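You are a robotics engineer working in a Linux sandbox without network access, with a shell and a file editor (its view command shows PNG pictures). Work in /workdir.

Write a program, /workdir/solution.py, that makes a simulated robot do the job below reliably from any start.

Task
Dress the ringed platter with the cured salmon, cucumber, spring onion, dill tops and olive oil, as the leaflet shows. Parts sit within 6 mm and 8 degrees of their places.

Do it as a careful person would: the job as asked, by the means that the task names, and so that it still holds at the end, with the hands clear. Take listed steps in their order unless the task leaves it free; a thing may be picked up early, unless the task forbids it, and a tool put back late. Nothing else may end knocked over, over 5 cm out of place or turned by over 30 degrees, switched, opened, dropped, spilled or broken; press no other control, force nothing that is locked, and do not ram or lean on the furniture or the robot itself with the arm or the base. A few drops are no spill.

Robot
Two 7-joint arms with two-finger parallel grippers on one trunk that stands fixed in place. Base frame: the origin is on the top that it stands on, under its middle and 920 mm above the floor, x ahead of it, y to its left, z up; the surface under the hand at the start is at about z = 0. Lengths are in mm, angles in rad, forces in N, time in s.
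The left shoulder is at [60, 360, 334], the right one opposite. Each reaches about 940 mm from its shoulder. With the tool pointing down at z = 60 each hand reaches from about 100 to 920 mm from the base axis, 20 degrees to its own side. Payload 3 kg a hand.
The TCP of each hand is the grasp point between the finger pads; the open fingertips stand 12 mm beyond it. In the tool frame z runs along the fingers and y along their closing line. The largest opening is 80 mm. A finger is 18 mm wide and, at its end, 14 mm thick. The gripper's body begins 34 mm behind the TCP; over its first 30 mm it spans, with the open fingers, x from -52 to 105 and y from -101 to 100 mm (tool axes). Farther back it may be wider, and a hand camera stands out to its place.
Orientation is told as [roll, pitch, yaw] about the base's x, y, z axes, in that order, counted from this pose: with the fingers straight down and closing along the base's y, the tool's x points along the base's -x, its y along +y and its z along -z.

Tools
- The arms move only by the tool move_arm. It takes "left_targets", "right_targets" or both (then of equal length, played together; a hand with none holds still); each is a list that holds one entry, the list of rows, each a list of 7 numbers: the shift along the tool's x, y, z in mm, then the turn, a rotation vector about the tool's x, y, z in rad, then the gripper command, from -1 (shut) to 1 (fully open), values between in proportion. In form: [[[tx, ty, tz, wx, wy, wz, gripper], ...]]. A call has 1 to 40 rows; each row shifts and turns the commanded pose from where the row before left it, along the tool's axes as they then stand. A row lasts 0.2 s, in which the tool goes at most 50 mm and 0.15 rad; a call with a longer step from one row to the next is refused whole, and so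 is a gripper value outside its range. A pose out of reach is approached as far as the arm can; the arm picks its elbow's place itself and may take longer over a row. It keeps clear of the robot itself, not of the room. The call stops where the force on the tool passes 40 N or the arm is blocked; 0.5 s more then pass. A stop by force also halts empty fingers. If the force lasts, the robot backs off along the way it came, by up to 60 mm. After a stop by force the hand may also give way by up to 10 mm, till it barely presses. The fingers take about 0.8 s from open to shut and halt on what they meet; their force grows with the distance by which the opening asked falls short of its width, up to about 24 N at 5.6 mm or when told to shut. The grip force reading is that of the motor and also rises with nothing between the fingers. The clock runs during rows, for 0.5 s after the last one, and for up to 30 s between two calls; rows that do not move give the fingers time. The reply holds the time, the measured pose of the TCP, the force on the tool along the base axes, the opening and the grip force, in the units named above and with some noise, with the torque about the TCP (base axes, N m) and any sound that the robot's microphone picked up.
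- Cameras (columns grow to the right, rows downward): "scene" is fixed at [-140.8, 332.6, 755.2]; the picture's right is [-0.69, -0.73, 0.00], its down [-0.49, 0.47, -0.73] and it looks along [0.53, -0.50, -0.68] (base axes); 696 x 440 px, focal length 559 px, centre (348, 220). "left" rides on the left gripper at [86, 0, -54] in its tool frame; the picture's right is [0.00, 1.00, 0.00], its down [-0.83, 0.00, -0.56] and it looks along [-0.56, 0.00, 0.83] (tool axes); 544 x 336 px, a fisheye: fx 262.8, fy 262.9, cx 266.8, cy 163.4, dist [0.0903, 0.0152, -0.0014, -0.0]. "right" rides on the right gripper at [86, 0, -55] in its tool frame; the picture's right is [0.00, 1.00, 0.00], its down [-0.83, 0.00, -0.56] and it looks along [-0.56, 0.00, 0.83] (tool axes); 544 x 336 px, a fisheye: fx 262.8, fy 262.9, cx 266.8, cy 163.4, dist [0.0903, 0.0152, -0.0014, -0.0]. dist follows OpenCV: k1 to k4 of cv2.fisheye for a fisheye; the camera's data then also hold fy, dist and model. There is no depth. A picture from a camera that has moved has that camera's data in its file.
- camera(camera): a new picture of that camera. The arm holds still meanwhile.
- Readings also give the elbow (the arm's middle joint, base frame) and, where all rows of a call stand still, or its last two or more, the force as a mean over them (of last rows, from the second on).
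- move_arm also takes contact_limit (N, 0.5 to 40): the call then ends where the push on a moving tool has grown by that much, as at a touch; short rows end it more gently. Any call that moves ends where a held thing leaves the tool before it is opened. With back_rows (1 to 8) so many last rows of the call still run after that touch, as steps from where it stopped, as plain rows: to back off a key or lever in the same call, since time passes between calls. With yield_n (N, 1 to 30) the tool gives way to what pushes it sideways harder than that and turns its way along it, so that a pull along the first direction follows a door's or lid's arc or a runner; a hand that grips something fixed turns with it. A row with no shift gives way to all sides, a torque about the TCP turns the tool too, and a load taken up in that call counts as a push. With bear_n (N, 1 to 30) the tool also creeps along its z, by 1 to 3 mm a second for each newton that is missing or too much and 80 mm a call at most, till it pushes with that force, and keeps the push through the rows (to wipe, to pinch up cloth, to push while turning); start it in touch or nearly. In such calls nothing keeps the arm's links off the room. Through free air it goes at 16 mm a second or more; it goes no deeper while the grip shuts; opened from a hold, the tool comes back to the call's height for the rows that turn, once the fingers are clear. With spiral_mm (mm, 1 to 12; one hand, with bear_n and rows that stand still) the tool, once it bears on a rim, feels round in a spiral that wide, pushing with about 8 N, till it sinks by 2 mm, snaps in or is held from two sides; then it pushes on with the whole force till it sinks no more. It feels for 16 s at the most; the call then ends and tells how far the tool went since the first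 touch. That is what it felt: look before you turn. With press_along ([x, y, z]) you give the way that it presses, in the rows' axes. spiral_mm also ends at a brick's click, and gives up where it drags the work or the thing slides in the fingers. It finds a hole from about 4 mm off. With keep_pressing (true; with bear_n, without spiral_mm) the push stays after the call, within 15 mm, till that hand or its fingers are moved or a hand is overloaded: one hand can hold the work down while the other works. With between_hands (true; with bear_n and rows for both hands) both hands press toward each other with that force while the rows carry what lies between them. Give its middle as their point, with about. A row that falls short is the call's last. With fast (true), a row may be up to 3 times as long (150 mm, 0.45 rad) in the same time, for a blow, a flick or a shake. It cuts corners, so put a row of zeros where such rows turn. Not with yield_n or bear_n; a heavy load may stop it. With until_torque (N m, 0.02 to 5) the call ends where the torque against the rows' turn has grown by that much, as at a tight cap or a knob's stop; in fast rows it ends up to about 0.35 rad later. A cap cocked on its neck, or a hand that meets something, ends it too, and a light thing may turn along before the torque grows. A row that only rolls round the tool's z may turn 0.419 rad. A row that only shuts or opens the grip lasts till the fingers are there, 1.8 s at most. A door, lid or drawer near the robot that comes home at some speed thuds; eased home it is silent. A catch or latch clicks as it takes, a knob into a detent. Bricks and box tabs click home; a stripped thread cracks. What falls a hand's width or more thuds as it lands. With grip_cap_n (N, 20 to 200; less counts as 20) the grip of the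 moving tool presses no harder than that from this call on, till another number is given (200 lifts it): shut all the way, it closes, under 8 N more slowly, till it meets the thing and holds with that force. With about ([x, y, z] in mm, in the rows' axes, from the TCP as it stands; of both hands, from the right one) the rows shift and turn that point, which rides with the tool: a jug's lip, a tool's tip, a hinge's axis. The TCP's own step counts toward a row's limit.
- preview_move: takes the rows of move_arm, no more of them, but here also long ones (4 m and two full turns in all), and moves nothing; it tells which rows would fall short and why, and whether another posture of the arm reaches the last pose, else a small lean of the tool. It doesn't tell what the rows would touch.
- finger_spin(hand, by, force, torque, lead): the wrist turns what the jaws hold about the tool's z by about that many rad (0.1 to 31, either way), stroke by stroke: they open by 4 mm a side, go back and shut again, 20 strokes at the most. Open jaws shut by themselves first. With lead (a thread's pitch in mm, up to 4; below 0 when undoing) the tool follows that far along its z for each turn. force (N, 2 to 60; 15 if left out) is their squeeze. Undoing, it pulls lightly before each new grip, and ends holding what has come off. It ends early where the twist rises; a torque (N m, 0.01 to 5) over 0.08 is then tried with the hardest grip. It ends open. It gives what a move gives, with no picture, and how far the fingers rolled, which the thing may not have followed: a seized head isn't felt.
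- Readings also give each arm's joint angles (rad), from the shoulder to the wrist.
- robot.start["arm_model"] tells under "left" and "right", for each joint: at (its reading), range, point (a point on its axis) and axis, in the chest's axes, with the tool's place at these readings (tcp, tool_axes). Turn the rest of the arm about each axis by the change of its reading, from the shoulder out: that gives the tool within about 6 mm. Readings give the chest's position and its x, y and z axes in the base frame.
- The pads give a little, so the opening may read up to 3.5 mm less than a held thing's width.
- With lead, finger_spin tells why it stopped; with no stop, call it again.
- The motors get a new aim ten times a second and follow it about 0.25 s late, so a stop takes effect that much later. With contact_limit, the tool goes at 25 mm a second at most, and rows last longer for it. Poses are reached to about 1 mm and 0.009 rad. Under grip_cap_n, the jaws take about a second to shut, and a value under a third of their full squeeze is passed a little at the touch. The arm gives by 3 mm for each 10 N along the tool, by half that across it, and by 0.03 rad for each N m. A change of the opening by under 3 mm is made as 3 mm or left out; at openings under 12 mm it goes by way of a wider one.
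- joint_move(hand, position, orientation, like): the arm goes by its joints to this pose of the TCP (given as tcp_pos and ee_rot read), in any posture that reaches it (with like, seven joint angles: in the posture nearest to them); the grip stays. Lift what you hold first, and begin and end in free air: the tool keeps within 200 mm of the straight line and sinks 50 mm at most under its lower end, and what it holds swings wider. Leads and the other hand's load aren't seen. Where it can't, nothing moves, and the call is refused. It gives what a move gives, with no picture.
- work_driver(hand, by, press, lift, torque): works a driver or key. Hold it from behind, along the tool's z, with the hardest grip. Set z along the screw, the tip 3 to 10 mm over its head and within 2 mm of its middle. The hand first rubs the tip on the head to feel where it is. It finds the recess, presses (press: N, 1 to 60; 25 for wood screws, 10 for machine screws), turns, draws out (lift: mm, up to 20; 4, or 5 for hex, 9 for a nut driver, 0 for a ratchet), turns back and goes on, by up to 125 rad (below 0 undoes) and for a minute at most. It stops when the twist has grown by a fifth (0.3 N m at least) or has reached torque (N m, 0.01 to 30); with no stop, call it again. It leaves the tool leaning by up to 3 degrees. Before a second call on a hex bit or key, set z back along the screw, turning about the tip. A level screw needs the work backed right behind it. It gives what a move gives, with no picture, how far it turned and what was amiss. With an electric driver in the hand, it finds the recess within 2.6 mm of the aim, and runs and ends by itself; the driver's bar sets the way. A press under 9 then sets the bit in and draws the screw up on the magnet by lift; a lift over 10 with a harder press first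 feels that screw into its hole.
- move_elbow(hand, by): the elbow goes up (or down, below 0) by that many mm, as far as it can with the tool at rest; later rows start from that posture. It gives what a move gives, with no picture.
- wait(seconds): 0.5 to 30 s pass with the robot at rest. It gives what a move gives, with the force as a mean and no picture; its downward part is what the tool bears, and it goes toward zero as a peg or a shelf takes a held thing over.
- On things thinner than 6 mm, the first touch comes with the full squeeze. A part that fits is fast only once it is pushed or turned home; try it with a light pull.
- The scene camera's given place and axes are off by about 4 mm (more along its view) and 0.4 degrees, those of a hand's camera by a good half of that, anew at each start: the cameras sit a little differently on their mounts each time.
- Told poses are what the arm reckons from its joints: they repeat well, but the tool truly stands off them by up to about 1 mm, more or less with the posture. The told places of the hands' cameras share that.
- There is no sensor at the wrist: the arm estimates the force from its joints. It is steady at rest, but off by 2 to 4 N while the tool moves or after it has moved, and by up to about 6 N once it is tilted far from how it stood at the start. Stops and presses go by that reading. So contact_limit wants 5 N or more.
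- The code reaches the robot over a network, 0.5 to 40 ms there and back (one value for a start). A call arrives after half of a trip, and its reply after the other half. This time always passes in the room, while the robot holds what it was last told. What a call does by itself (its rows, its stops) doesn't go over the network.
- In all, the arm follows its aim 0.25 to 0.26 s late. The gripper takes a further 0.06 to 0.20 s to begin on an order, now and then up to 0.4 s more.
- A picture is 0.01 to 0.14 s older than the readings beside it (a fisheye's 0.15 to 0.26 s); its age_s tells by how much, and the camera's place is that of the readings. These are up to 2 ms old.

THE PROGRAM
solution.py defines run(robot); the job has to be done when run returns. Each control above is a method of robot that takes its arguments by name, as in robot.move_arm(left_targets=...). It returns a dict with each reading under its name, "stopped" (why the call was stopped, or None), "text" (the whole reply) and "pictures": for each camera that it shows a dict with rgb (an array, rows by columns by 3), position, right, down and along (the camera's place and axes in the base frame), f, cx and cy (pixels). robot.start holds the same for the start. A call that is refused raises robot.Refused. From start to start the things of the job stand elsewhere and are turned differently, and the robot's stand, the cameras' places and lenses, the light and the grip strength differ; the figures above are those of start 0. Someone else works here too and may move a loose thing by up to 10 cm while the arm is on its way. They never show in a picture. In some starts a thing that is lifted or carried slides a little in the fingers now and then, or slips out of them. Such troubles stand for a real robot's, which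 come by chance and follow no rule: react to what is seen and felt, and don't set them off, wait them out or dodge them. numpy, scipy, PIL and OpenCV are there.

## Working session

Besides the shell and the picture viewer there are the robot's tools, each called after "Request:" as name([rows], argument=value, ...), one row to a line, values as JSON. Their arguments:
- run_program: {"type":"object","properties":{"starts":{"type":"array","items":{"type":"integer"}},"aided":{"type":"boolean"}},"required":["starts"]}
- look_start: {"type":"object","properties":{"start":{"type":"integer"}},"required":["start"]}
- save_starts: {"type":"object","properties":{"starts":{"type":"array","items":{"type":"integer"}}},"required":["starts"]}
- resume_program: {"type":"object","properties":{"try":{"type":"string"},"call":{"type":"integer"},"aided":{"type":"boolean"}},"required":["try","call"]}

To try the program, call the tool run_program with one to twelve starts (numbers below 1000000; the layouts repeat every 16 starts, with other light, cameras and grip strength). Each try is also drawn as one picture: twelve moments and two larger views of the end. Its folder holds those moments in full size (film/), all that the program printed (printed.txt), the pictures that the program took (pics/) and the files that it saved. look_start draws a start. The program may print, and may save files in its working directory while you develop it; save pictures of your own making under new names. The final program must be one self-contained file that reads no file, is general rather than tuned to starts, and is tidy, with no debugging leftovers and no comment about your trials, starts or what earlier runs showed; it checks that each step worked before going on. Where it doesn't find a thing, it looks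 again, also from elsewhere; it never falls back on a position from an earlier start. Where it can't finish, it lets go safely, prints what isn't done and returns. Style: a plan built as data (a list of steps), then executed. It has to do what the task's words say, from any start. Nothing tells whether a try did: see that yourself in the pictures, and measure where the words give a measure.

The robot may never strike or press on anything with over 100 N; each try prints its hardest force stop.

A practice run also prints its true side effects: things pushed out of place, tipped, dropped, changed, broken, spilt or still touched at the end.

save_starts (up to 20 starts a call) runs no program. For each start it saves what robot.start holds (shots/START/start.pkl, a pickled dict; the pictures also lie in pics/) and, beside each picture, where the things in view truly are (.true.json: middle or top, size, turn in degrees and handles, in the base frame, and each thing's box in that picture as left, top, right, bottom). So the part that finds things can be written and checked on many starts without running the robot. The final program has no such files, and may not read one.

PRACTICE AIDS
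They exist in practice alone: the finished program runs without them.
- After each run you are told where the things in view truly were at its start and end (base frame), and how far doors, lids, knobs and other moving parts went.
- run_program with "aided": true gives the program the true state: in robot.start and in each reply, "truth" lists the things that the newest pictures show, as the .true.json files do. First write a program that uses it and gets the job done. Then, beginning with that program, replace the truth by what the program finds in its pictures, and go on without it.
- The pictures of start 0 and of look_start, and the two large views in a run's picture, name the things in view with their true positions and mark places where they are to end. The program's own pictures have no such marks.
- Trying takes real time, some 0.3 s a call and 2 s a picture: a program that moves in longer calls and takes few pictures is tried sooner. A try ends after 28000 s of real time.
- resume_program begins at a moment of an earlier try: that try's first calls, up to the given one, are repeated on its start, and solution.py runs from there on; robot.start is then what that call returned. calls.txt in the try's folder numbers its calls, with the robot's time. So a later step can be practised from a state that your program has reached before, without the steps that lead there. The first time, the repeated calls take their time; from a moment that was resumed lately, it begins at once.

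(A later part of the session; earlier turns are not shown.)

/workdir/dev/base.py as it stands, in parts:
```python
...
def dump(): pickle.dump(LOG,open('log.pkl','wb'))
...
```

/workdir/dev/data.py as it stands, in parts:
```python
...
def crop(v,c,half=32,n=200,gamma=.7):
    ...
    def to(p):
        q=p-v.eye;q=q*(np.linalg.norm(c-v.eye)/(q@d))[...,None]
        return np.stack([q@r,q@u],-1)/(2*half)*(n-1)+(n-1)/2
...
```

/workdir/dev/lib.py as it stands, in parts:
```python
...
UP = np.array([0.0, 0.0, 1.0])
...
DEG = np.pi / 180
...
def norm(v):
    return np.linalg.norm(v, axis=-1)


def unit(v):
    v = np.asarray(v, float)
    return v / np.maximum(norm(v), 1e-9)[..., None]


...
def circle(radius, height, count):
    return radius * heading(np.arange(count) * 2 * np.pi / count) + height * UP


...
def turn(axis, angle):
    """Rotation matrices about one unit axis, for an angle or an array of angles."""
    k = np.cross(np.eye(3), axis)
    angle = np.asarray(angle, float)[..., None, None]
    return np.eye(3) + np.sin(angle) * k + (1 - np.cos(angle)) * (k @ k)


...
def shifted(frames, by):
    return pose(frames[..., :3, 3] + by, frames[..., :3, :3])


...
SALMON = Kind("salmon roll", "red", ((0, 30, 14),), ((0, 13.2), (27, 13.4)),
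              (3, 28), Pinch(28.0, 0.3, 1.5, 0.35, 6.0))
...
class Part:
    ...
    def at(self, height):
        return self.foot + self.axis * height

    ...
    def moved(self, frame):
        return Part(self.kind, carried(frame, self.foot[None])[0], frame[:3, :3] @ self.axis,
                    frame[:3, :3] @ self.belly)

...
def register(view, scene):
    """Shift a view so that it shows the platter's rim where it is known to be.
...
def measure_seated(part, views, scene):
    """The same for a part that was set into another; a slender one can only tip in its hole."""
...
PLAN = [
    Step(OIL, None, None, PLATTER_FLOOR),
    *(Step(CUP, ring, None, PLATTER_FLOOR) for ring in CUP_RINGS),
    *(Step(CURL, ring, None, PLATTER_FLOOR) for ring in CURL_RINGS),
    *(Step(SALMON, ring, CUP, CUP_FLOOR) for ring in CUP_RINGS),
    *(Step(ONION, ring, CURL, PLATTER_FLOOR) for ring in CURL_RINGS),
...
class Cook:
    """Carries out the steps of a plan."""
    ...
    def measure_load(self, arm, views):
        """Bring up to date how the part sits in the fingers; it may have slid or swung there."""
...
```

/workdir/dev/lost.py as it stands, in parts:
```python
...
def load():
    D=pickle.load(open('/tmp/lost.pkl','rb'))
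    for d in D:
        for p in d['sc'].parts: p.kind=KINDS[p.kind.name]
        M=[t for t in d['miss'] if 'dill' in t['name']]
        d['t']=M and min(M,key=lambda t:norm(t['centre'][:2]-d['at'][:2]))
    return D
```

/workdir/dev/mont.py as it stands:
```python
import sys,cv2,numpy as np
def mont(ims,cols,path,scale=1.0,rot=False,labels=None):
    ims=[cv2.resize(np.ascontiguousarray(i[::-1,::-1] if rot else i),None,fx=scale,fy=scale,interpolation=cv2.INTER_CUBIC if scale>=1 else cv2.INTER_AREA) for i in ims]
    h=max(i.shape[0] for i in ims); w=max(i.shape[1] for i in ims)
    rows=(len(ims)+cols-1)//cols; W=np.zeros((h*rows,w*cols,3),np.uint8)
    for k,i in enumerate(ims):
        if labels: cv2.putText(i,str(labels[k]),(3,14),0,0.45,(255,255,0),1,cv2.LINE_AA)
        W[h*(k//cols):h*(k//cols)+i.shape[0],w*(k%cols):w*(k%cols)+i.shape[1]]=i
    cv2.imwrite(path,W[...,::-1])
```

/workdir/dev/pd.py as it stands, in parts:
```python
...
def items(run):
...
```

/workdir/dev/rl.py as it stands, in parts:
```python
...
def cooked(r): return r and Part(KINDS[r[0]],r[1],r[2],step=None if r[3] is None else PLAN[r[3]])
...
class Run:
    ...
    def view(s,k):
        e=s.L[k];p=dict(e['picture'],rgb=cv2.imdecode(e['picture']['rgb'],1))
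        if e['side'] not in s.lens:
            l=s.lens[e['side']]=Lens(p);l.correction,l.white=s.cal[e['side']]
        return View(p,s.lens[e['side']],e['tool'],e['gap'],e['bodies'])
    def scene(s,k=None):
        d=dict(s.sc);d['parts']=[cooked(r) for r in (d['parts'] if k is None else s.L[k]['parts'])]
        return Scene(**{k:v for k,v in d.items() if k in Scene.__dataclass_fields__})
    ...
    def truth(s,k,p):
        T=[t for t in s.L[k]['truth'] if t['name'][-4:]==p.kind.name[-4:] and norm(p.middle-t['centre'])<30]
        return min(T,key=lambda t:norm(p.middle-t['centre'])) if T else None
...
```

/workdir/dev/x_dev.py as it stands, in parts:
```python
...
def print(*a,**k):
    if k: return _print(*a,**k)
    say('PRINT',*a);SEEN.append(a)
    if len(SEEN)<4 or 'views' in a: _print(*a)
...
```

View /workdir/v/a.png

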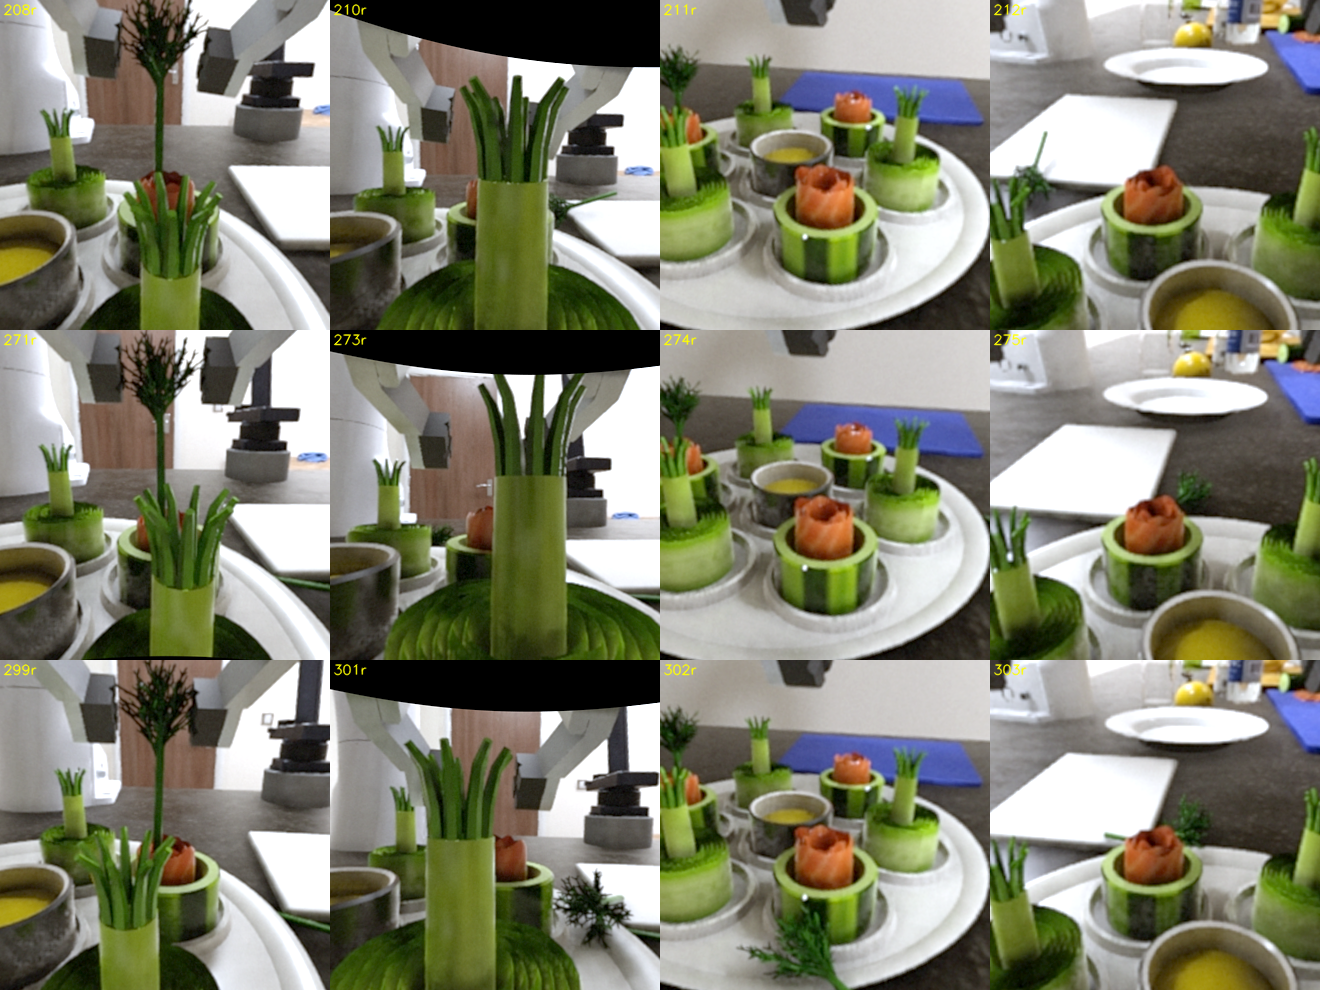

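```bash
cd /workdir/dev; cat src/80_lookout.py
```

```text
# ---------------------------------------------------------------- keeping track of the counter

SURVEY_HEIGHT, SWEEP_HEIGHT = 440.0, 290.0
# Where to look for the platter: ahead of the robot first, then farther to the sides.
SURVEY_SPOTS = [[(480, -400), (340, -280), (480, -130), (340, 20)],
                [(480, 150), (340, 280), (340, -560)]]
# Where to look for the parts, counted from the platter.
SWEEP_SPOTS = [(130, -280), (-70, -330), (-40, -200), (130, -100), (-80, -10), (130, 80),
               (-100, 170), (170, 260), (-60, 330), (200, 370)]


class Lookout:
    """Maps the counter with the hand cameras and keeps the map up to date."""

    def __init__(self, arms, scene):
        self.arms, self.scene = arms, scene
        self.sweeps = 0
        self.platter_lost = False

    def survey(self):
        arm, scene, views = self.arms[0], self.scene, []
        arm.take_the_floor()
        for spots in SURVEY_SPOTS:
            views += self.views_down([(x, y, SURVEY_HEIGHT) for x, y in spots], 90 * DEG)
            if self.find_platter(views):
                break
        else:
            raise Setback("the ringed platter is not to be seen")
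        self.sweep(views)
        scene.unknown = 0.0

    def views_down(self, eyes, bearing):
        """Pictures straight down from as many of the places as a hand can reach."""
        views = []
        for eye in eyes:
            for arm in self.arms:
                with suppress(Setback):
                    arm.take_the_floor()
                    views.append(arm.look_down(np.array(eye, float), bearing))
                    break
        return views

    def find_platter(self, views):
        """Enter the platter and the leaflet in the scene, and tell whether they were found."""
        scene = self.scene
        for middle, _ in sorted(find_discs(views), key=lambda disc: abs(disc[1] - PLATTER_RADIUS)):
            for arm in self.arms:
                arm.lens.white = platter_white(views, middle)
            leaflet = find_leaflet(views, middle)
            if leaflet is not None:
                scene.platter, scene.leaflet, scene.unknown = pose(middle), leaflet, DILL.height
                if self.calibrate(views):
                    return True
        return False

    def calibrate(self, survey):
        """Calibrate both cameras on the disc taken for the platter; tell whether it has rings."""
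        scene, views = self.scene, list(survey)
        for arm in self.arms[::-1]:
            arm.take_the_floor()
            own = []
            for distance, slant in ((270, 15), (200, 35), (200, 35), (220, 30)):
                target = scene.platter[:3, 3] + PLATTER_RIM * UP
                with suppress(Setback):
                    own.append(arm.look_at(target, distance, slant * DEG, own[1:]))
            views += own
        lenses = [arm.lens for arm in self.arms if any(view.lens is arm.lens for view in views)]
        middle, scene.platter_radius = fit_rim(views, scene.platter[:3, 3], lenses)
        for lens in lenses:
            lens.white = platter_white([view for view in views if view.lens is lens], middle)
        for view in views:
            view.masks.clear()
        clearness, bearing = ring_pattern(views[len(survey):], middle)
        scene.platter = pose(middle, turn(UP, bearing))
        return clearness > 0.04

    def sweep(self, earlier=()):
        """Look over the whole counter, from other places each time, and map it anew."""
        scene = self.scene
        middle = scene.platter[:3, 3] + 30 * min(self.sweeps, 1) * heading(2.4 * self.sweeps)
        self.sweeps += 1
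        views = self.views_down([middle + (x, y, SWEEP_HEIGHT) for x, y in SWEEP_SPOTS], 0)
        views += earlier
        scene.rack = find_rack(views, scene)
        map_surfaces(views, scene)
        self.review(views, (90, middle[1] - 370), (760, middle[1] + 440))

    def review(self, views, low, high):
        """Between two corners, forget the loose parts that are gone and enter the new ones."""
        scene = self.scene
        for part in scene.loose_parts():
            inside = (part.middle[:2] > low).all() and (part.middle[:2] < high).all()
            if inside and is_gone(part, best_views(views, part.middle), scene):
                scene.parts.remove(part)
        find_parts(views, scene, low, high)

    def views_of(self, point, distance, slant, sides):
        """A picture of the point for each entry of `sides`, which lists the sides to prefer."""
        views = []
        right, left = self.arms
        far = norm(point - right.chain.shoulder) > norm(point - left.chain.shoulder) + 130
        for toward in sides:
            for arm in (left, right) if right.load or far and not left.load else (right, left):
                with suppress(Setback):
                    arm.take_the_floor()
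                    views.append(arm.look_at(point, distance, slant, views, toward))
                    break
        if len(views) < 2:
            raise Setback("no camera gets a look at a place")
        return views

    def platter_views(self, arms):
        """A picture from each of the hands where it is, set right by the platter's rim."""
        views = [arm.look() for arm in arms]
        errors = [register(view, self.scene) for view in views]
        for arm, error in zip(arms, errors):
            arm.error = np.zeros(3) if error is None else error
        self.platter_lost = len(views) > 1 and all(error is None for error in errors)
        if self.platter_lost:
            raise Setback("the platter is not where it was")
        return views

    def views_round(self, point, distance=200, slant=45 * DEG, sides=((),) * 3):
        """Pictures of a point on the platter from three sides, set right by its rim."""
        views = self.views_of(point, distance, slant, sides)
        for view in views:
            register(view, self.scene)
        return views

    def views_of_planted(self, roll):
        """Pictures of what stands in the roll, from sides that show little green behind it."""
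        outward = unit((roll.foot - self.scene.platter[:3, 3]) * [1, 1, 0])
        sides = turn(UP, np.array([0, 140, -140]) * DEG) @ outward
        return self.views_round(roll.at(34), 145, 62 * DEG, sides[:, None])

    def measure_from_above(self, part):
        views = self.views_round(part.at(part.kind.height), 175, 12 * DEG)
        measure_seated(part, views, self.scene)

    def find_platter_again(self):
        scene, old = self.scene, self.scene.platter
        views = self.views_of(old[:3, 3], 330, 20 * DEG, [()] * 3)
        for middle, _ in find_discs(views):
            if norm(middle - old[:3, 3]) < 150:
                scene.platter = pose(middle, turn(UP, ring_pattern(views, middle)[1]))
                self.platter_lost = False
        for part in set(scene.parts) - set(scene.loose_parts()):
            part.foot = part.moved(scene.platter @ inverse(old)).foot

    def look_over_platter(self):
        """Take back the steps whose parts are no longer on the platter."""
        views = self.views_round(self.scene.platter[:3, 3] + 30 * UP, 260)
        for part in self.scene.parts:
            if part.step and is_gone(part, views, self.scene):
                part.step = None

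    def search_round(self, point):
        views = self.views_of(point * [1, 1, 0], 240, 28 * DEG, [()] * 4)
        self.review(views, point[:2] - 150, point[:2] + 150)

    def inspect(self, part):
        """Look closely at where the part was; return the part that is there now, or None."""
        scene, middle = self.scene, part.middle
        views = self.views_of(middle, 175, 32 * DEG, [()] * 3)
        scene.parts.remove(part)
        self.review(views, middle[:2] - 125, middle[:2] + 125)
        found = min(scene.loose_parts(), key=lambda p: norm(p.middle - middle), default=None)
        if found is None or norm(found.middle - middle) > 20:
            if is_gone(part, views, scene) or not measure(part, views, scene):
                return None
            scene.parts.append(found := part)
        found.inspected, found.failures = True, part.failures
        if found.kind is SALMON and found.tilt > 60 * DEG:
            views = self.views_of(middle, 150, 55 * DEG, [[found.axis], [-found.axis]])
            turned = flat_end_down(found, views)
            found.foot, found.axis = turned.foot, turned.axis
        return found

    def inspect_lookalikes(self, kind):
        for part in self.scene.loose_parts():
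            alike = (part.kind.colour, part.kind.slender) == (kind.colour, kind.slender)
            if alike and not part.inspected and part in self.scene.parts:
                self.inspect(part)
            if self.scene.loose_parts(kind):
                return

    def find(self, kind, near):
        """A loose part of the kind, freshly measured."""
        searches = [self.sweep, lambda: self.inspect_lookalikes(kind),
                    lambda: self.search_round(self.scene.platter[:3, 3])]
        for _ in range(10):
            loose = self.scene.loose_parts(kind)
            if loose:
                part = self.inspect(min(loose, key=lambda p: (p.failures, norm(p.middle - near))))
                if part and part.kind is kind:
                    part.belly = unit(part.axis * part.axis[2] - UP)
                    return part
            elif searches:
                searches.pop(0)()
        for part in self.scene.loose_parts():
            part.inspected = False
        raise Setback(f"no {kind.name} is to be seen")
```

```bash
cd /workdir/dev; export OMP_NUM_THREADS=1; cat > t103.py <<'E'
import sys
from rl import *
r=Run(sys.argv[1])
for k in range(int(sys.argv[2]),int(sys.argv[3])):
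    e=r.L[k];v=r.view(k);sc=r.scene(k);err=register(v,sc)
    H=[s for s,a in e['arms'].items() if a['load']]
    s=''
    if H:
        a=e['arms'][H[0]];p=cooked(a['load']).moved(a['tool']);t=r.truth(k,p)
        s=f'foot {p.foot} t{p.tilt/DEG:.1f} mid {p.middle}'
        if t: s+=f" true axis {np.array(t['centre'])-turn(UP,t['yaw']*DEG)@[1.6,-2.45,0]} T{t['tilt']}"
    print(k,e['side'][0],e['tag'][-2:],'reg',err,s)
E
python3 t103.py 067_start251 192 212; python3 t103.py 067_start251 262 273
```

```text
192 r ['views_round', 'views_of'] reg [-0.3 -0.   1.1] 
193 r ['views_round', 'views_of'] reg [-0.3  0.5  1.4] 
194 r ['views_round', 'views_of'] reg [-0.6  0.5  0.4] 
195 r ['inspect', 'views_of'] reg None 
196 r ['inspect', 'views_of'] reg [-0.2  0.1 -1.2] 
197 r ['inspect', 'views_of'] reg [-0.1  0.1  1. ] 
198 r ['take', 'grip'] reg [ 0.1 -0.3 -1.2] 
199 r ['inspect', 'views_of'] reg [-0.7  0.1  0. ] 
200 r ['inspect', 'views_of'] reg [-0.4 -0.1 -0.6] 
201 r ['inspect', 'views_of'] reg [-0.8 -1.2  1.8] 
202 r ['take', 'grip'] reg None 
203 r ['show_load', 'platter_views'] reg [-0.1  4.1 -0.1] foot [ 500.6 -220.8  150.1] t0.1 mid [ 500.6 -220.8  186.1] true axis [ 502.2 -218.7  185. ] T8
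204 l ['show_load', 'platter_views'] reg [-1.4 -0.9  4.4] foot [ 500.6 -220.8  150.1] t0.1 mid [ 500.6 -220.8  186.1] true axis [ 502.2 -218.7  185. ] T8
205 r ['plant', 'platter_views'] reg [-3.7  1.6 -1.4] foot [ 319.1 -155.4   73.3] t0.1 mid [ 319.  -155.4  109.3] true axis [ 319.7 -155.1  108. ] T2
206 r ['plant', 'platter_views'] reg [-3.3  1.5 -0.9] foot [ 322.4 -164.5   65.3] t0.1 mid [ 322.3 -164.5  101.3] true axis [ 323.7 -164.1   99. ] T2
207 r ['plant', 'check_unshifted'] reg [-3.2  1.5 -1. ] foot [ 323.3 -164.8   54.1] t0.0 mid [ 323.3 -164.8   90.1] true axis [ 324.7 -165.1   88. ] T2
208 r ['plant', 'check_unshifted'] reg [-2.5  1.3 -0.9] foot [ 322.4 -164.5   43.4] t0.0 mid [ 322.4 -164.5   79.4] true axis [ 323.7 -164.1   84. ] T1
209 r ['check_grip', 'has_grip'] reg [-0.7  0.   0.5] foot [ 322.3 -164.1   21. ] t0.0 mid [ 322.3 -164.1   57. ]
210 r ['check_grip', 'has_grip'] reg [-0.7 -0.3  0.5] foot [ 318.8 -166.9   17.9] t1.1 mid [ 319.3 -166.6   53.9]
211 r ['views_round', 'views_of'] reg [-1.6 -0.3 -0.3] 
262 r ['inspect', 'views_of'] reg None 
263 r ['inspect', 'views_of'] reg None 
264 r ['inspect', 'views_of'] reg [-0.6  0.2 -1.4] 
265 r ['take', 'grip'] reg None 
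266 r ['show_load', 'platter_views'] reg [-0.3  4.5 -0.2] foot [ 500.3 -220.3  149.9] t0.2 mid [ 500.4 -220.4  185.9] true axis [ 500.3 -219.6  185. ] T1
267 l ['show_load', 'platter_views'] reg [-1.3 -0.4  4.6] foot [ 500.3 -220.3  149.9] t0.2 mid [ 500.4 -220.4  185.9] true axis [ 500.3 -219.6  185. ] T1
268 r ['plant', 'platter_views'] reg [-3.6  1.6 -1.1] foot [ 319.2 -161.9   73.7] t0.2 mid [ 319.2 -162.1  109.7] true axis [ 320.7 -162.1  109. ] T2
269 r ['plant', 'platter_views'] reg [-3.5  1.5 -1. ] foot [ 322.  -164.8   65.2] t0.2 mid [ 322.1 -164.9  101.2] true axis [ 323.7 -165.1  100. ] T2
270 r ['plant', 'check_unshifted'] reg [-3.4  1.4 -1.1] foot [ 323.6 -164.    54.4] t0.3 mid [ 323.4 -164.    90.4] true axis [ 324.7 -164.1   90. ] T2
271 r ['plant', 'check_unshifted'] reg [-1.5  0.8 -0.1] foot [ 322.1 -164.2   43.9] t0.2 mid [ 322.1 -164.4   79.9] true axis [ 324.7 -164.1   81. ] T1
272 r ['check_grip', 'has_grip'] reg [-0.4 -0.1  0.5] foot [ 322.7 -164.1   21.2] t0.3 mid [ 322.6 -164.    57.2]
```

```bash
cd /workdir/dev; export OMP_NUM_THREADS=1; ls ../runs | cut -c1-3 | uniq -c | tail -14 | tr '\n' ' '; cat > t104.py <<'E'
import sys
from rl import *
from multiprocessing import Pool
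def one(d):
    out=[]
    try: r=Run(d.split('/')[-1])
    except Exception: return out
    for k,e in enumerate(r.L):
        if e['tag'][-2:]!=['plant','check_unshifted'] or r.L[k-1]['tag'][-1]!='platter_views' or not e['truth']: continue
        sc=r.scene(k-1);err=register(r.view(k-1),sc)
        a=e['arms'][e['side']];p=cooked(a['load']).moved(a['tool']);t=r.truth(k,p)
        roll=min([q for q in sc.parts if q.kind is SALMON],key=lambda q:norm((q.middle-p.middle)[:2]))
        ts=next((x for j in range(k,k-14,-1) if (x:=r.truth(j,roll))),None)
        if not t or not ts: continue
        ax=np.array(t['centre'])-turn(UP,t['yaw']*DEG)@[1.6,-2.45,0]
        j=max(i for i in range(k) if r.L[i]['tag'][-2:]==['show_load','platter_views'])
        regs=[register(r.view(i),sc) for i in (j-1,j)]
        out.append(dict(run=d.split('/')[-1],k=k,err=err,dill=ax-p.middle,T=t['tilt'],roll=np.array(ts['centre'])-roll.middle,ryaw=ts['yaw'],tool=a['tool'],mis=ax-np.array(ts['centre']),regs=regs,side=e['side'],stool=r.L[j-1]['tool'],j=j))
    return out
D=[d for d in sorted(glob.glob('/workdir/runs/*')) if d.split('/')[-1][:3]>='057']
with Pool(2) as P: R=sum(P.map(one,D),[])
pickle.dump(R,open('reg.pkl','wb'));print(len(R))
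E
time python3 t104.py
```

```text
      1 054      12 055       1 056      12 057      12 058      12 059      10 060       8 061       6 062       6 063      12 064      10 065      12 066      12 067 286
real	0m26.533s
user	0m42.218s
sys	0m2.803s
```

```bash
cd /workdir/dev; export OMP_NUM_THREADS=1; cat > t105.py <<'E'
from rl import *
np.set_printoptions(precision=2)
R=pickle.load(open('reg.pkl','rb'))
print('none',sum(r['err'] is None for r in R))
R=[r for r in R if r['err'] is not None and r['T']<=4]
E=np.array([r['err'] for r in R]);D=np.array([r['dill'] for r in R]);S=np.array([r['roll'] for r in R]);M=np.array([r['mis'] for r in R])
print(len(R),'err mean',E.mean(0),'sd',E.std(0),'pct',np.percentile(norm(E[:,:2]),[50,75,90,95,99]))
print('dill mean',D.mean(0),'sd',D.std(0));print('roll mean',S.mean(0),'sd',S.std(0))
def loc(V): 
    o=[]
    for r,v in zip(R,V):
        x=unit(r['tool'][:3,0]*[1,1,0]);o.append([v@x,v@np.cross(UP,x),v[2]])
    return np.array(o)
for name,f in (('base',lambda v:v),('tool',loc)):
  e,d,s=f(E),f(D),f(S)
  for a in (0,1):
    print(name,'axis',a,'slope dill',np.polyfit(e[:,a],d[:,a],1),'rel',np.polyfit(e[:,a],(d-s)[:,a],1),'corr',np.corrcoef(e[:,a],(d-s)[:,a])[0,1].round(2))
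for nm,c in [('gain%.1f'%g,E*g) for g in (0,.25,.5,.75,1)]+[('clip%.1f'%g,np.clip(E,-g,g)) for g in (.5,.8,1,1.5)]:
    m=norm((D-S-c)[:,:2]);print(nm,'rms',np.sqrt((m**2).mean()).round(2),np.percentile(m,[50,75,90,95,99]),(m>3).sum(),(m>3.5).sum(),(m>4).sum(),'mean',(D-S-c).mean(0))
print('rel in tool frame mean',loc(D-S).mean(0),'sd',loc(D-S).std(0),'dill',loc(D).mean(0),loc(D).std(0))
for sd in ('left','right'):
    i=[r['side']==sd for r in R];print(sd,sum(i),'E',E[i].mean(0),'D',D[i].mean(0),'S',S[i].mean(0))
Y=np.array([r['ryaw'] for r in R])*DEG
print('roll offset in own frame',np.array([turn(UP,-y)@s for y,s in zip(Y,S)]).mean(0))
E
python3 t105.py
```

```text
none 3
280 err mean [-0.02  0.03  0.27] sd [0.79 0.7  0.43] pct [0.51 0.9  1.47 2.2  3.95]
dill mean [-0.07 -0.1  -0.58] sd [1.12 0.64 0.73]
roll mean [ 1.22  0.4  -0.57] sd [1.03 1.17 0.49]
base axis 0 slope dill [-0.08 -0.07] rel [-0.1  -1.29] corr -0.05
base axis 1 slope dill [ 0.06 -0.1 ] rel [ 0.15 -0.5 ] corr 0.08
tool axis 0 slope dill [-0.11 -0.  ] rel [-0.06 -0.93] corr -0.03
tool axis 1 slope dill [ 0.07 -0.16] rel [ 0.26 -0.74] corr 0.14
gain0.0 rms 2.4 [1.89 2.73 3.57 4.24 5.53] 55 29 17 mean [-1.29 -0.49 -0.02]
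gain0.2 rms 2.41 [1.91 2.74 3.49 4.41 5.51] 52 28 18 mean [-1.29 -0.5  -0.08]
gain0.5 rms 2.45 [2.01 2.78 3.58 4.45 5.79] 52 31 18 mean [-1.28 -0.51 -0.15]
gain0.8 rms 2.52 [2.03 2.82 3.65 4.5  6.07] 57 34 22 mean [-1.28 -0.51 -0.22]
gain1.0 rms 2.61 [2.05 2.92 3.83 4.85 6.14] 59 39 25 mean [-1.27 -0.52 -0.29]
clip0.5 rms 2.43 [1.96 2.77 3.49 4.36 5.57] 51 28 16 mean [-1.34 -0.51 -0.24]
clip0.8 rms 2.45 [1.99 2.8  3.5  4.34 5.57] 55 29 18 mean [-1.34 -0.52 -0.27]
clip1.0 rms 2.47 [2.03 2.83 3.61 4.44 5.57] 54 31 18 mean [-1.34 -0.52 -0.28]
clip1.5 rms 2.5 [2.04 2.83 3.7  4.44 5.56] 55 33 21 mean [-1.33 -0.53 -0.28]
rel in tool frame mean [-0.93 -0.73 -0.02] sd [1.57 1.36 0.84] dill [-0.01 -0.15 -0.58] [1.16 0.55 0.73]
left 99 E [ 0.03 -0.28  0.21] D [ 0.01 -0.11 -0.47] S [ 1.15  0.37 -0.53]
right 181 E [-0.05  0.2   0.31] D [-0.11 -0.09 -0.64] S [ 1.26  0.41 -0.59]
roll offset in own frame [ 0.62 -0.45 -0.57]
```

```bash
cd /workdir/dev; export OMP_NUM_THREADS=1; cat > t106.py <<'E'
import sys
from rl import *
from multiprocessing import Pool
from types import SimpleNamespace as NS
np.set_printoptions(precision=2)
def one(d):
    out=[]
    try: r=Run(d.split('/')[-1])
    except Exception: return out
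    for k,e in enumerate(r.L):
        if e['tag'][-2:]!=['plant','check_unshifted'] or r.L[k-1]['tag'][-1]!='platter_views' or not e['truth']: continue
        a=e['arms'][e['side']];p=cooked(a['load']).moved(a['tool']);t=r.truth(k,p)
        if not t: continue
        j=max(i for i in range(k) if r.L[i]['tag'][-2:]==['show_load','platter_views'])
        sc=r.scene(j);b=r.L[j]['arms'][e['side']]
        o=dict(run=d.split('/')[-1],k=k,T=t['tilt'],res=[],res0=[],tilt=[])
        for mode in range(4):
            vs=[r.view(j-1),r.view(j)];told=[v.told for v in vs];regs=[register(v,sc) for v in vs];regs=[np.zeros(3) if x is None else x for x in regs]
            regs=[[x,0*x,np.clip(x,-1,1),.5*x][mode] for x in regs]
            for v,tt,x in zip(vs,told,regs): v.told=shifted(tt,x)
            arm=NS(tool=b['tool'],error=regs[0],load=cooked(b['load']))
            Cook.measure_load(NS(scene=sc),arm,vs)
            ds=[]
            for i in (k-2,k-1,k):
                ai=r.L[i]['arms'][e['side']];q=arm.load.moved(ai['tool']);ti=r.truth(i,q)
                if ti:
                    x=unit(ai['tool'][:3,0]*[1,1,0]);v=np.array(ti['centre'])-turn(UP,ti['yaw']*DEG)@[1.6,-2.45,0]-q.middle;ds.append([v@x,v@np.cross(UP,x),v[2]])
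            o['res'].append(np.mean(ds,0))
            q=arm.load.moved(b['tool']);ti=r.truth(j,q)
            x=unit(b['tool'][:3,0]*[1,1,0]);v=np.array(ti['centre'])-turn(UP,ti['yaw']*DEG)@[1.6,-2.45,0]-q.middle if ti else np.full(3,np.nan)
            o['res0'].append([v@x,v@np.cross(UP,x),v[2]]);o['tilt'].append(q.tilt/DEG-ti['tilt'] if ti else np.nan)
        out.append(o)
    return out
D=[d for d in sorted(glob.glob('/workdir/runs/*')) if d.split('/')[-1][:3]>='060']
with Pool(2) as P: R=sum(P.map(one,D),[])
pickle.dump(R,open('reg2.pkl','wb'));print(len(R))
for key in ('res','res0'):
  X=np.array([r[key] for r in R])
  for m,n in enumerate(['reg','none','clip','half']): print(key,n,np.nanmean(X[:,m],0),np.nanstd(X[:,m],0),np.nanpercentile(norm(X[:,m,:2]),[50,90,97]))
print(np.nanstd([r['tilt'] for r in R],0))
E
time python3 t106.py; cat > t107.py <<'E'
import sys
from rl import *
from multiprocessing import Pool
np.set_printoptions(precision=2)
def one(d):
    out=[]
    try: r=Run(d.split('/')[-1])
    except Exception: return out
    for k,e in enumerate(r.L):
        if e['tag'][-2:]!=['insert','platter_views'] or not e['truth']: continue
        a=e['arms'][e['side']]
        if not a['load']: continue
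        p=cooked(a['load']).moved(a['tool']);t=r.truth(k,p)
        err=register(r.view(k),r.scene(k))
        if t and err is not None: out.append((p.kind.name,err,np.array(t['centre'])-p.middle,t['yaw']))
    return out
D=[d for d in sorted(glob.glob('/workdir/runs/*')) if d.split('/')[-1][:3]>='060']
with Pool(2) as P: R=sum(P.map(one,D),[])
for n in sorted({r[0] for r in R}):
    E=np.array([r[1] for r in R if r[0]==n]);X=np.array([r[2] for r in R if r[0]==n]);ok=norm(X[:,:2])<5
    print(n,len(E),'err sd',E.std(0),'max',np.abs(E).max(0),'res sd',X[ok].std(0),'slopes',[np.polyfit(E[ok,a],X[ok,a],1)[0].round(2) for a in range(3)],'corr sd',(X-E)[ok].std(0))
E
time python3 t107.py
```

```text
130
res reg [ 0.32 -0.17 -0.58] [1.12 0.49 0.72] [0.78 1.62 3.56]
res none [ 0.05 -0.16 -0.55] [0.74 0.49 0.34] [0.67 1.49 1.79]
res clip [ 0.3  -0.17 -0.55] [0.98 0.5  0.46] [0.76 1.87 2.45]
res half [ 0.18 -0.16 -0.6 ] [0.83 0.49 0.49] [0.66 1.35 2.61]
res0 reg [ 0.29 -0.18 -0.54] [1.19 0.53 0.73] [0.81 1.77 2.89]
res0 none [ 0.02 -0.16 -0.51] [0.78 0.47 0.41] [0.6  1.62 1.92]
res0 clip [ 0.27 -0.18 -0.51] [1.06 0.48 0.52] [0.8  1.8  2.63]
res0 half [ 0.15 -0.17 -0.56] [0.89 0.49 0.51] [0.7  1.56 2.4 ]
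[0.62 0.69 0.64 0.66]
cucumber cup 248 err sd [0.41 0.46 0.38] max [2.67 2.8  1.25] res sd [0.66 0.56 0.54] slopes [np.float64(0.82), np.float64(0.42), np.float64(0.03)] corr sd [0.57 0.59 0.65]
cucumber curl 199 err sd [0.34 0.42 0.39] max [2.1  2.22 1.54] res sd [0.77 0.49 0.73] slopes [np.float64(0.53), np.float64(0.29), np.float64(0.17)] corr sd [0.77 0.56 0.79]
olive oil dish 1 err sd [0. 0. 0.] max [0.28 0.22 0.08] res sd [0. 0. 0.] slopes [np.float64(0.29), np.float64(-1.11), np.float64(0.03)] corr sd [0. 0. 0.]
salmon roll 252 err sd [0.47 0.35 0.41] max [3.38 1.02 1.8 ] res sd [0.99 0.74 0.62] slopes [np.float64(0.43), np.float64(0.55), np.float64(-0.21)] corr sd [1.   0.73 0.78]
spring onion brush 330 err sd [0.35 0.32 0.35] max [2.08 1.36 1.53] res sd [0.81 0.59 2.41] slopes [np.float64(0.85), np.float64(0.34), np.float64(1.0)] corr sd [0.76 0.62 2.39]
real	0m42.533s
user	1m14.028s
sys	0m1.265s
/workdir/dev/t107.py:21: RankWarning: Polyfit may be poorly conditioned
  print(n,len(E),'err sd',E.std(0),'max',np.abs(E).max(0),'res sd',X[ok].std(0),'slopes',[np.polyfit(E[ok,a],X[ok,a],1)[0].round(2) for a in range(3)],'corr sd',(X-E)[ok].std(0))
/workdir/dev/t107.py:21: RankWarning: Polyfit may be poorly conditioned
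  print(n,len(E),'err sd',E.std(0),'max',np.abs(E).max(0),'res sd',X[ok].std(0),'slopes',[np.polyfit(E[ok,a],X[ok,a],1)[0].round(2) for a in range(3)],'corr sd',(X-E)[ok].std(0))
/workdir/dev/t107.py:21: RankWarning: Polyfit may be poorly conditioned
  print(n,len(E),'err sd',E.std(0),'max',np.abs(E).max(0),'res sd',X[ok].std(0),'slopes',[np.polyfit(E[ok,a],X[ok,a],1)[0].round(2) for a in range(3)],'corr sd',(X-E)[ok].std(0))

real	0m20.328s
user	0m35.827s
sys	0m1.164s
```

```bash
cd /workdir/dev; export OMP_NUM_THREADS=1; cat > t108.py <<'E'
import sys
from rl import *
from multiprocessing import Pool
from types import SimpleNamespace as NS
np.set_printoptions(precision=2)
def views(r,ks,sc,mode):
    vs=[r.view(i) for i in ks];told=[v.told for v in vs];regs=[register(v,sc) for v in vs];regs=[np.zeros(3) if x is None else x for x in regs]
    regs=[[x,0*x,.5*x][mode] for x in regs]
    for v,tt,x in zip(vs,told,regs): v.told=shifted(tt,x)
    return vs,regs
def one(d):
    out=[]
    try: r=Run(d.split('/')[-1])
    except Exception: return out
    L=r.L
    for k,e in enumerate(L[:-3]):
        if not e['truth']: continue
        a=e['arms'][e['side']]
        if e['tag'][-2:]==['insert','platter_views'] and a['load'] and 'onion' in a['load'][0] and L[k+1]['side']!=e['side']:
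            sc=r.scene(k);res=[]
            for mode in range(3):
                vs,regs=views(r,(k,k+1),sc,mode);arm=NS(tool=a['tool'],error=regs[0],load=cooked(a['load']))
                Cook.measure_load(NS(scene=sc),arm,vs);q=arm.load.moved(shifted(a['tool'],regs[0]));t=r.truth(k,q)
                if t: res.append(t['centre']-q.middle)
            if len(res)==3: out.append(('onion',res,t['yaw']))
        if e['step'] is not None and e['step']>=13 and all(L[i]['tag'][0]=='measure_from_above' for i in (k,k+1,k+2)):
            sc=r.scene(k);res=[];roll=[p for p in sc.parts if p.step and p.step[:2]==(SALMON,PLAN[e['step']].ring)][0];f,ax=roll.foot,roll.axis
            for mode in range(3):
                vs,regs=views(r,(k,k+1,k+2),sc,mode);roll.foot,roll.axis=f,ax
                ok=measure_seated(roll,vs,sc);t=r.truth(k,roll)
                if t and ok: res.append(t['centre']-roll.middle)
            if len(res)==3: out.append(('roll',res,t['yaw']))
            else: out.append(('fail',d,k))
    return out
D=[d for d in sorted(glob.glob('/workdir/runs/*')) if d.split('/')[-1][:3]>='060']
with Pool(2) as P: R=sum(P.map(one,D),[])
pickle.dump(R,open('reg3.pkl','wb'))
print([(r[1][-12:],r[2]) for r in R if r[0]=='fail'])
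for n in ('onion','roll'):
    X=np.array([r[1] for r in R if r[0]==n]);Y=np.array([r[2] for r in R if r[0]==n])*DEG
    for m,nm in enumerate(['reg','none','half']):
        z=X[:,m,0]+1j*X[:,m,1];A=np.c_[np.ones(len(Y)),np.exp(1j*Y)];c=np.linalg.lstsq(A,z,rcond=None)[0];rr=z-A@c
        print(n,len(X),nm,c,rr.real.std().round(2),rr.imag.std().round(2),np.percentile(np.abs(rr),[50,90,97]))
E
time python3 t108.py; grep -n "def measure_seated" -A28 src/5*.py | cut -d- -f3-
```

```text
[('060_start189', 158), ('060_start202', 203), ('061_start209', 158), ('061_start211', 165), ('062_start213', 161), ('067_start244', 207), ('067_start244', 220), ('067_start245', 175), ('067_start247', 203), ('067_start251', 214), ('067_start251', 277), ('067_start251', 305)]
onion 330 reg [ 0.06-0.2j  -0.39-0.04j] 0.86 0.69 [0.77 1.71 2.23]
onion 330 none [ 0.17-0.09j -0.25-0.06j] 1.13 0.71 [0.81 1.96 3.14]
onion 330 half [ 0.12-0.14j -0.32-0.05j] 0.93 0.63 [0.75 1.72 2.4 ]
roll 119 reg [1.29+0.6j  0.51-0.36j] 0.8 0.68 [0.86 1.6  2.  ]
roll 119 none [1.41+0.65j 0.54-0.37j] 0.8 0.67 [0.81 1.58 1.94]
roll 119 half [1.35+0.63j 0.53-0.37j] 0.79 0.67 [0.82 1.6  1.99]
src/54_detect.py:271:def measure_seated(part, views, scene):
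    """The same for a part that was set into another; a slender one can only tip in its hole."""
    found, agreement = fit(part, views, scene, LEVEL, [part])
    needed = 0.3 if part.kind is OIL else FAIR_AGREEMENT  # its rim hardly shows against white
    if agreement < needed or is_gone(part, views, scene):
        return False
    if part.kind.slender:
        part.axis = unit(found.at(part.kind.outline[-1][0] - 4) - part.foot)
    else:
        part.foot = found.foot
    return True


def measure_planted(dill, roll, views):
    """The same for a dill top in a roll, by its head, since its stem hardly shows.

    It either stands along the hole's wall on its bushy side, or has fallen across the hole.
    """
    offsets = np.mgrid[-22:23, -22:23, 44:66].reshape(3, -1).T
    leaves = np.prod([sample(view.mask("leaf"), view.project(roll.foot + offsets))
                      for view in views], 0)
    head = leaves @ offsets * [1, 1, 0] / (leaves.sum() + 1)
    if leaves.sum() < 300 or norm(head) > 13:
        return False
    wall = DILL_PLAY * unit(head)
    foot = wall if norm(head - 4.2 * bushy_side(dill)) < 4.3 else -wall
    dill.foot, dill.axis = roll.foot + foot, unit(wall - foot + SALMON.height * UP)
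    return True
real	1m24.886s
user	2m36.001s
sys	0m1.778s
```

```bash
cd /workdir/dev; export OMP_NUM_THREADS=1; cat > t109.py <<'E'
import sys
from rl import *
np.set_printoptions(precision=1)
R=pickle.load(open('reg3.pkl','rb'))
X=np.array([r[1][0] for r in R if r[0]=='roll']);Y=np.array([r[2] for r in R if r[0]=='roll'])
for a in range(-180,180,45):
    i=(Y>=a)&(Y<a+45);print(a,i.sum(),X[i].mean(0),X[i].std(0))
ims=[];labs=[]
for name in ('067_start251','067_start248','067_start253','067_start246'):
    r=Run(name);L=r.L;seen=set()
    for k,e in enumerate(L[:-3]):
        if e['step'] is not None and e['step']>=13 and e['step'] not in seen and all(L[i]['tag'][0]=='measure_from_above' for i in (k,k+1,k+2)):
            seen.add(e['step']);sc=r.scene(k+3);roll=[p for p in sc.parts if p.step and p.step[:2]==(SALMON,PLAN[e['step']].ring)][0];t=r.truth(k,roll)
            for i in (k,k+1):
                v=r.view(i);register(v,sc);im,to=crop(v,roll.at(27),24,220)
                for c,col in ((roll.at(27),(0,255,255)),(np.array(t['centre'])*[1,1,0]+roll.at(27)[2]*UP,(255,0,255))):
                    for rad in (5.3,13.4):
                        for s in to(c+circle(rad,0,int(rad*2.5))): cv2.circle(im,tuple(s.round().astype(int).tolist()),1,col,-1)
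                ims.append(im);labs.append(f"{name[-3:]} {i} {t['yaw']:.0f}")
mont(ims,6,'../v/a.png',labels=labs)
E
python3 t109.py
```

```text
-180 28 [ 1.   0.7 -0.5] [0.9 0.8 0.4]
-135 8 [ 0.5 -0.3 -0.3] [0.3 0.6 0.3]
-90 11 [ 1.  -0.3 -0.8] [0.7 0.5 0.5]
-45 9 [ 2.1  0.1 -0.4] [0.6 0.8 0.4]
0 17 [ 1.5  0.5 -0.5] [0.5 0.4 0.4]
45 11 [ 1.6  0.8 -0.5] [0.7 0.6 0.7]
90 21 [ 1.4  1.5 -0.5] [0.7 0.6 0.5]
135 14 [ 1.1  1.3 -0.6] [1.  0.7 0.3]
```

View /workdir/v/a.png

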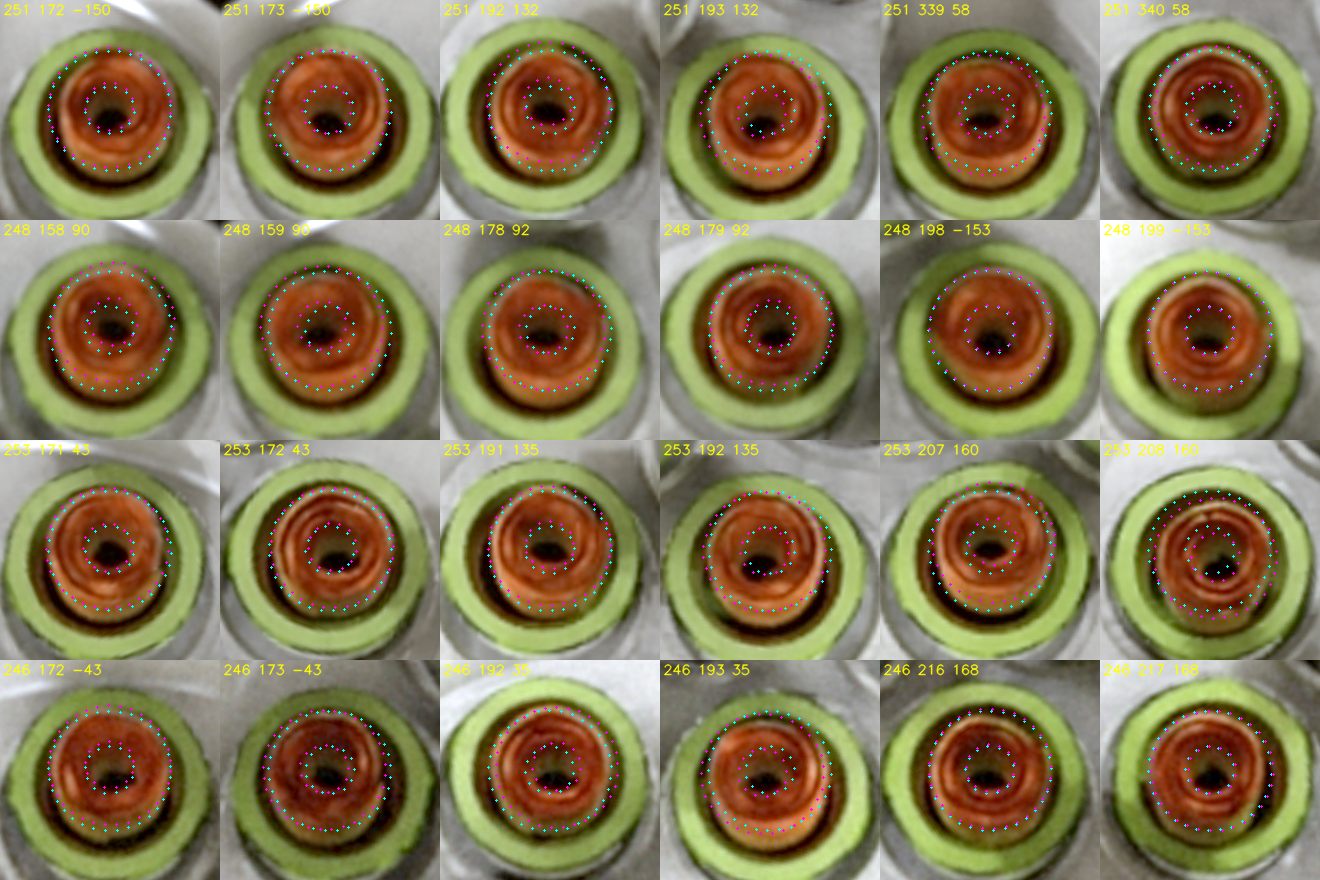

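```bash
cd /workdir/dev; cat src/40_view.py; sed -n '/^def measure(/,/^def measure_seated/p' src/54_detect.py; grep -n "DILL_PLAY\|def bushy_side" -A1 src/*.py | head -20
```

```text
# ---------------------------------------------------------------- pictures


class Lens:
    """A hand camera: its fisheye, its white, and how it sits against where it is said to sit."""

    def __init__(self, picture):
        self.focal = np.array([picture["f"], picture["fy"]])
        self.centre = np.array([picture["cx"], picture["cy"]])
        self.terms = [*picture["dist"][::-1], 1.0]
        self.correction = np.eye(4)
        self.white = None

    def project(self, points):
        across = np.maximum(np.hypot(points[..., 0], points[..., 1]), 1e-9)
        angle = np.minimum(np.arctan2(across, points[..., 2]), 1.8)
        bent = angle * np.polyval(self.terms, angle * angle)
        return points[..., :2] * (bent / across)[..., None] * self.focal + self.centre


def camera_pose(picture):
    axes = np.array([picture["right"], picture["down"], picture["along"]]).T
    return pose(picture["position"], Rotation.from_matrix(axes).as_matrix())


def sample(image, spots):
    """The image's values at pixel places (..., 2)."""
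    if image.ndim == 3:
        return np.stack([sample(image[..., k], spots) for k in range(3)], -1)
    return ndimage.map_coordinates(image, [spots[..., 1], spots[..., 0]], np.float32, order=1,
                                   mode="nearest")


def ramp(value, low, high):
    return np.clip((value - low) / (high - low), 0, 1)


def between(value, low, high, soft):
    return ramp(np.minimum(value - low, high - value), -soft, soft)


# Tests on red, green and blue, which are scaled so that the platter has 100 of each.
COLOURS = {
    "green": lambda r, g, b: ramp((1.15 * g - r - 0.15 * b - 0.6) / (g + 4), 0.02, 0.1) * (b < g),
    "stalk": lambda r, g, b: ramp(g / (r + 0.5), 0.9, 0.96)
    * between(b / (g + 0.5), 0.2, 0.95, 0.05),
    "leaf": lambda r, g, b: ramp((g - 1.6 * r + 0.45 * b) / (g + 3), -0.02, 0.12) * (b < 0.9 * g)
    * ramp(r, 40, 25),
    "dill": lambda r, g, b: ramp((g - 1.6 * r + 0.45 * b) / (g + 3), 0.12, 0.26) * (b < 0.9 * g),
    "red": lambda r, g, b: ramp((r - 1.55 * g) / (r + 5), 0.02, 0.16),
    "yellow": lambda r, g, b: between((r - 1.5) / (g + 0.5), 0.96, 1.27, 0.04)
    * ramp((b + 1) / (g + 0.5), 0.44, 0.3),
    "wood": lambda r, g, b: between(r / (g + 0.5), 1.14, 1.5, 0.04)
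    * between(b / (g + 0.5), 0.35, 0.9, 0.05) * ramp(g, 16, 26),
    "pale": lambda r, g, b: between(b / (r + 0.5), 0.75, 1.35, 0.06) * ramp(g, 25, 40),
    "white": lambda r, g, b: between(b / (r + 0.5), 0.8, 1.3, 0.06) * ramp(g, 50, 66),
    "grey": lambda r, g, b: between(b / (r + 0.5), 0.65, 1.4, 0.06) * ramp(g, 66, 50)
    * (1 - COLOURS["green"](r, g, b)),
    "blue": lambda r, g, b: ramp(b / (g + 3), 1.2, 1.6),
    "dark": lambda r, g, b: ramp(np.maximum(r, b), 32, 22) * (1 - COLOURS["green"](r, g, b)),
}


class View:
    """One picture of a hand camera, with the places where the robot itself is in the way."""

    def __init__(self, picture, lens, tool, gap, bodies):
        self.rgb, self.lens = np.asarray(picture["rgb"]), lens
        self.told = camera_pose(picture)
        self.masks = {}
        self.clear_depth = np.full(self.rgb.shape[:2], 5000, np.float32)
        hand = np.split(finger_points(gap), 2)
        hand += [np.array([(x, y + d, z) for x in (-20, 24) for d in (0, 20) for z in (-34, -50)])
                 for y in range(-100, 100, 20)]
        for ball in sorted(bodies, key=lambda ball: -norm(ball[:3] - self.eye)):
            sight = ball[:3] - self.eye
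            if angle_between(sight, self.told[:3, 2]) < 1.3:
                self.cover(carried(pose(ball[:3], swing(UP, sight)), circle(ball[3], 0, 16)),
                           norm(sight))
        for points in hand:
            self.cover(carried(tool, points), 0, margin=9)
        self.clear_depth[[0, 1, -2, -1]] = self.clear_depth[:, [0, 1, -2, -1]] = 0

    def cover(self, points, depth, margin=0):
        hull = cv2.convexHull(self.project(points).round().astype(np.int32))
        cv2.fillConvexPoly(self.clear_depth, hull, float(depth))
        cv2.polylines(self.clear_depth, [hull], True, float(depth), 2 * margin + 1)

    @property
    def frame(self):
        return self.told @ self.lens.correction

    @property
    def eye(self):
        return self.frame[:3, 3]

    def project(self, points):
        frame = self.frame
        return self.lens.project((points - frame[:3, 3]) @ frame[:3, :3])

    def shows(self, points, spots=None):
        """Whether each point is in the picture and not behind the robot."""
        spots = self.project(points) if spots is None else spots
        index = np.clip(spots.round().astype(int), 0, np.array(self.rgb.shape[1::-1]) - 1)
        return self.clear_depth[index[..., 1], index[..., 0]] > norm(points - self.eye)

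    def unexplained(self, scene, but=()):
        """An image that is 0 where the leaflet or a known part shows, and 1 elsewhere."""
        image = np.ones(self.rgb.shape[:2], np.uint8)
        cv2.fillPoly(image, [self.project(scene.leaflet_outline()).astype(np.int32)], 0)
        for part in set(scene.parts) - set(but):
            for low, high, radius in part.kind.bulk:
                points = np.vstack([circle(radius + 3, h, 16) for h in (low - 2, high + 3)])
                spots = self.project(carried(part.frame, points))
                if angle_between(part.middle - self.eye, self.told[:3, 2]) < 1.3:
                    cv2.fillConvexPoly(image, cv2.convexHull(spots.round().astype(np.int32)), 0)
        return image

    def pixel_size(self, point):
        return norm(point - self.eye) / self.lens.focal[0]

    def mask(self, colour):
        """How surely each pixel has the colour, from 0 to 1."""
        if colour not in self.masks:
            smooth = cv2.GaussianBlur(self.rgb.astype(np.float32), (0, 0), 0.8)
            r, g, b = np.moveaxis(smooth * (100 / self.lens.white), -1, 0)
            self.masks[colour] = COLOURS[colour](r, g, b).astype(np.float32)
        return self.masks[colour]


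def consensus(views, points, image_of, prior=0.0):
    """The mean, over the views that show each point, of an image made from each view."""
    total, weight = np.zeros(points.shape[:-1]), np.full(points.shape[:-1], prior + 1e-6)
    for view in views:
        spots = view.project(points)
        shown = view.shows(points, spots)
        total += shown * sample(image_of(view), spots)
        weight += shown
    return total / weight


def coloured(views, points, colour):
    return consensus(views, points, lambda view: view.mask(colour))
def measure(part, views, scene):
    """Bring a part of the scene up to date, and tell whether the views bear it out."""
    views = best_views(views, part.middle)
    found, agreement = fit(part, views, scene, CLOSE, [part])
    if agreement < FAIR_AGREEMENT:
        return False
    found = settled(found, views, scene, [part])
    part.foot, part.axis = found.foot, found.axis
    return True


def measure_seated(part, views, scene):
src/54_detect.py:5:DILL_PLAY = 2.4  # how far a dill top's stem can stand off the middle of a roll's hole
src/54_detect.py-6-TO_BUSHY_SIDE = turn(UP, 30 * DEG)  # from the belly of an upright dill top
--
src/54_detect.py:256:def bushy_side(dill):
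src/54_detect.py-257-    return TO_BUSHY_SIDE @ dill.belly
--
src/54_detect.py:295:    wall = DILL_PLAY * unit(head)
src/54_detect.py-296-    foot = wall if norm(head - 4.2 * bushy_side(dill)) < 4.3 else -wall
```

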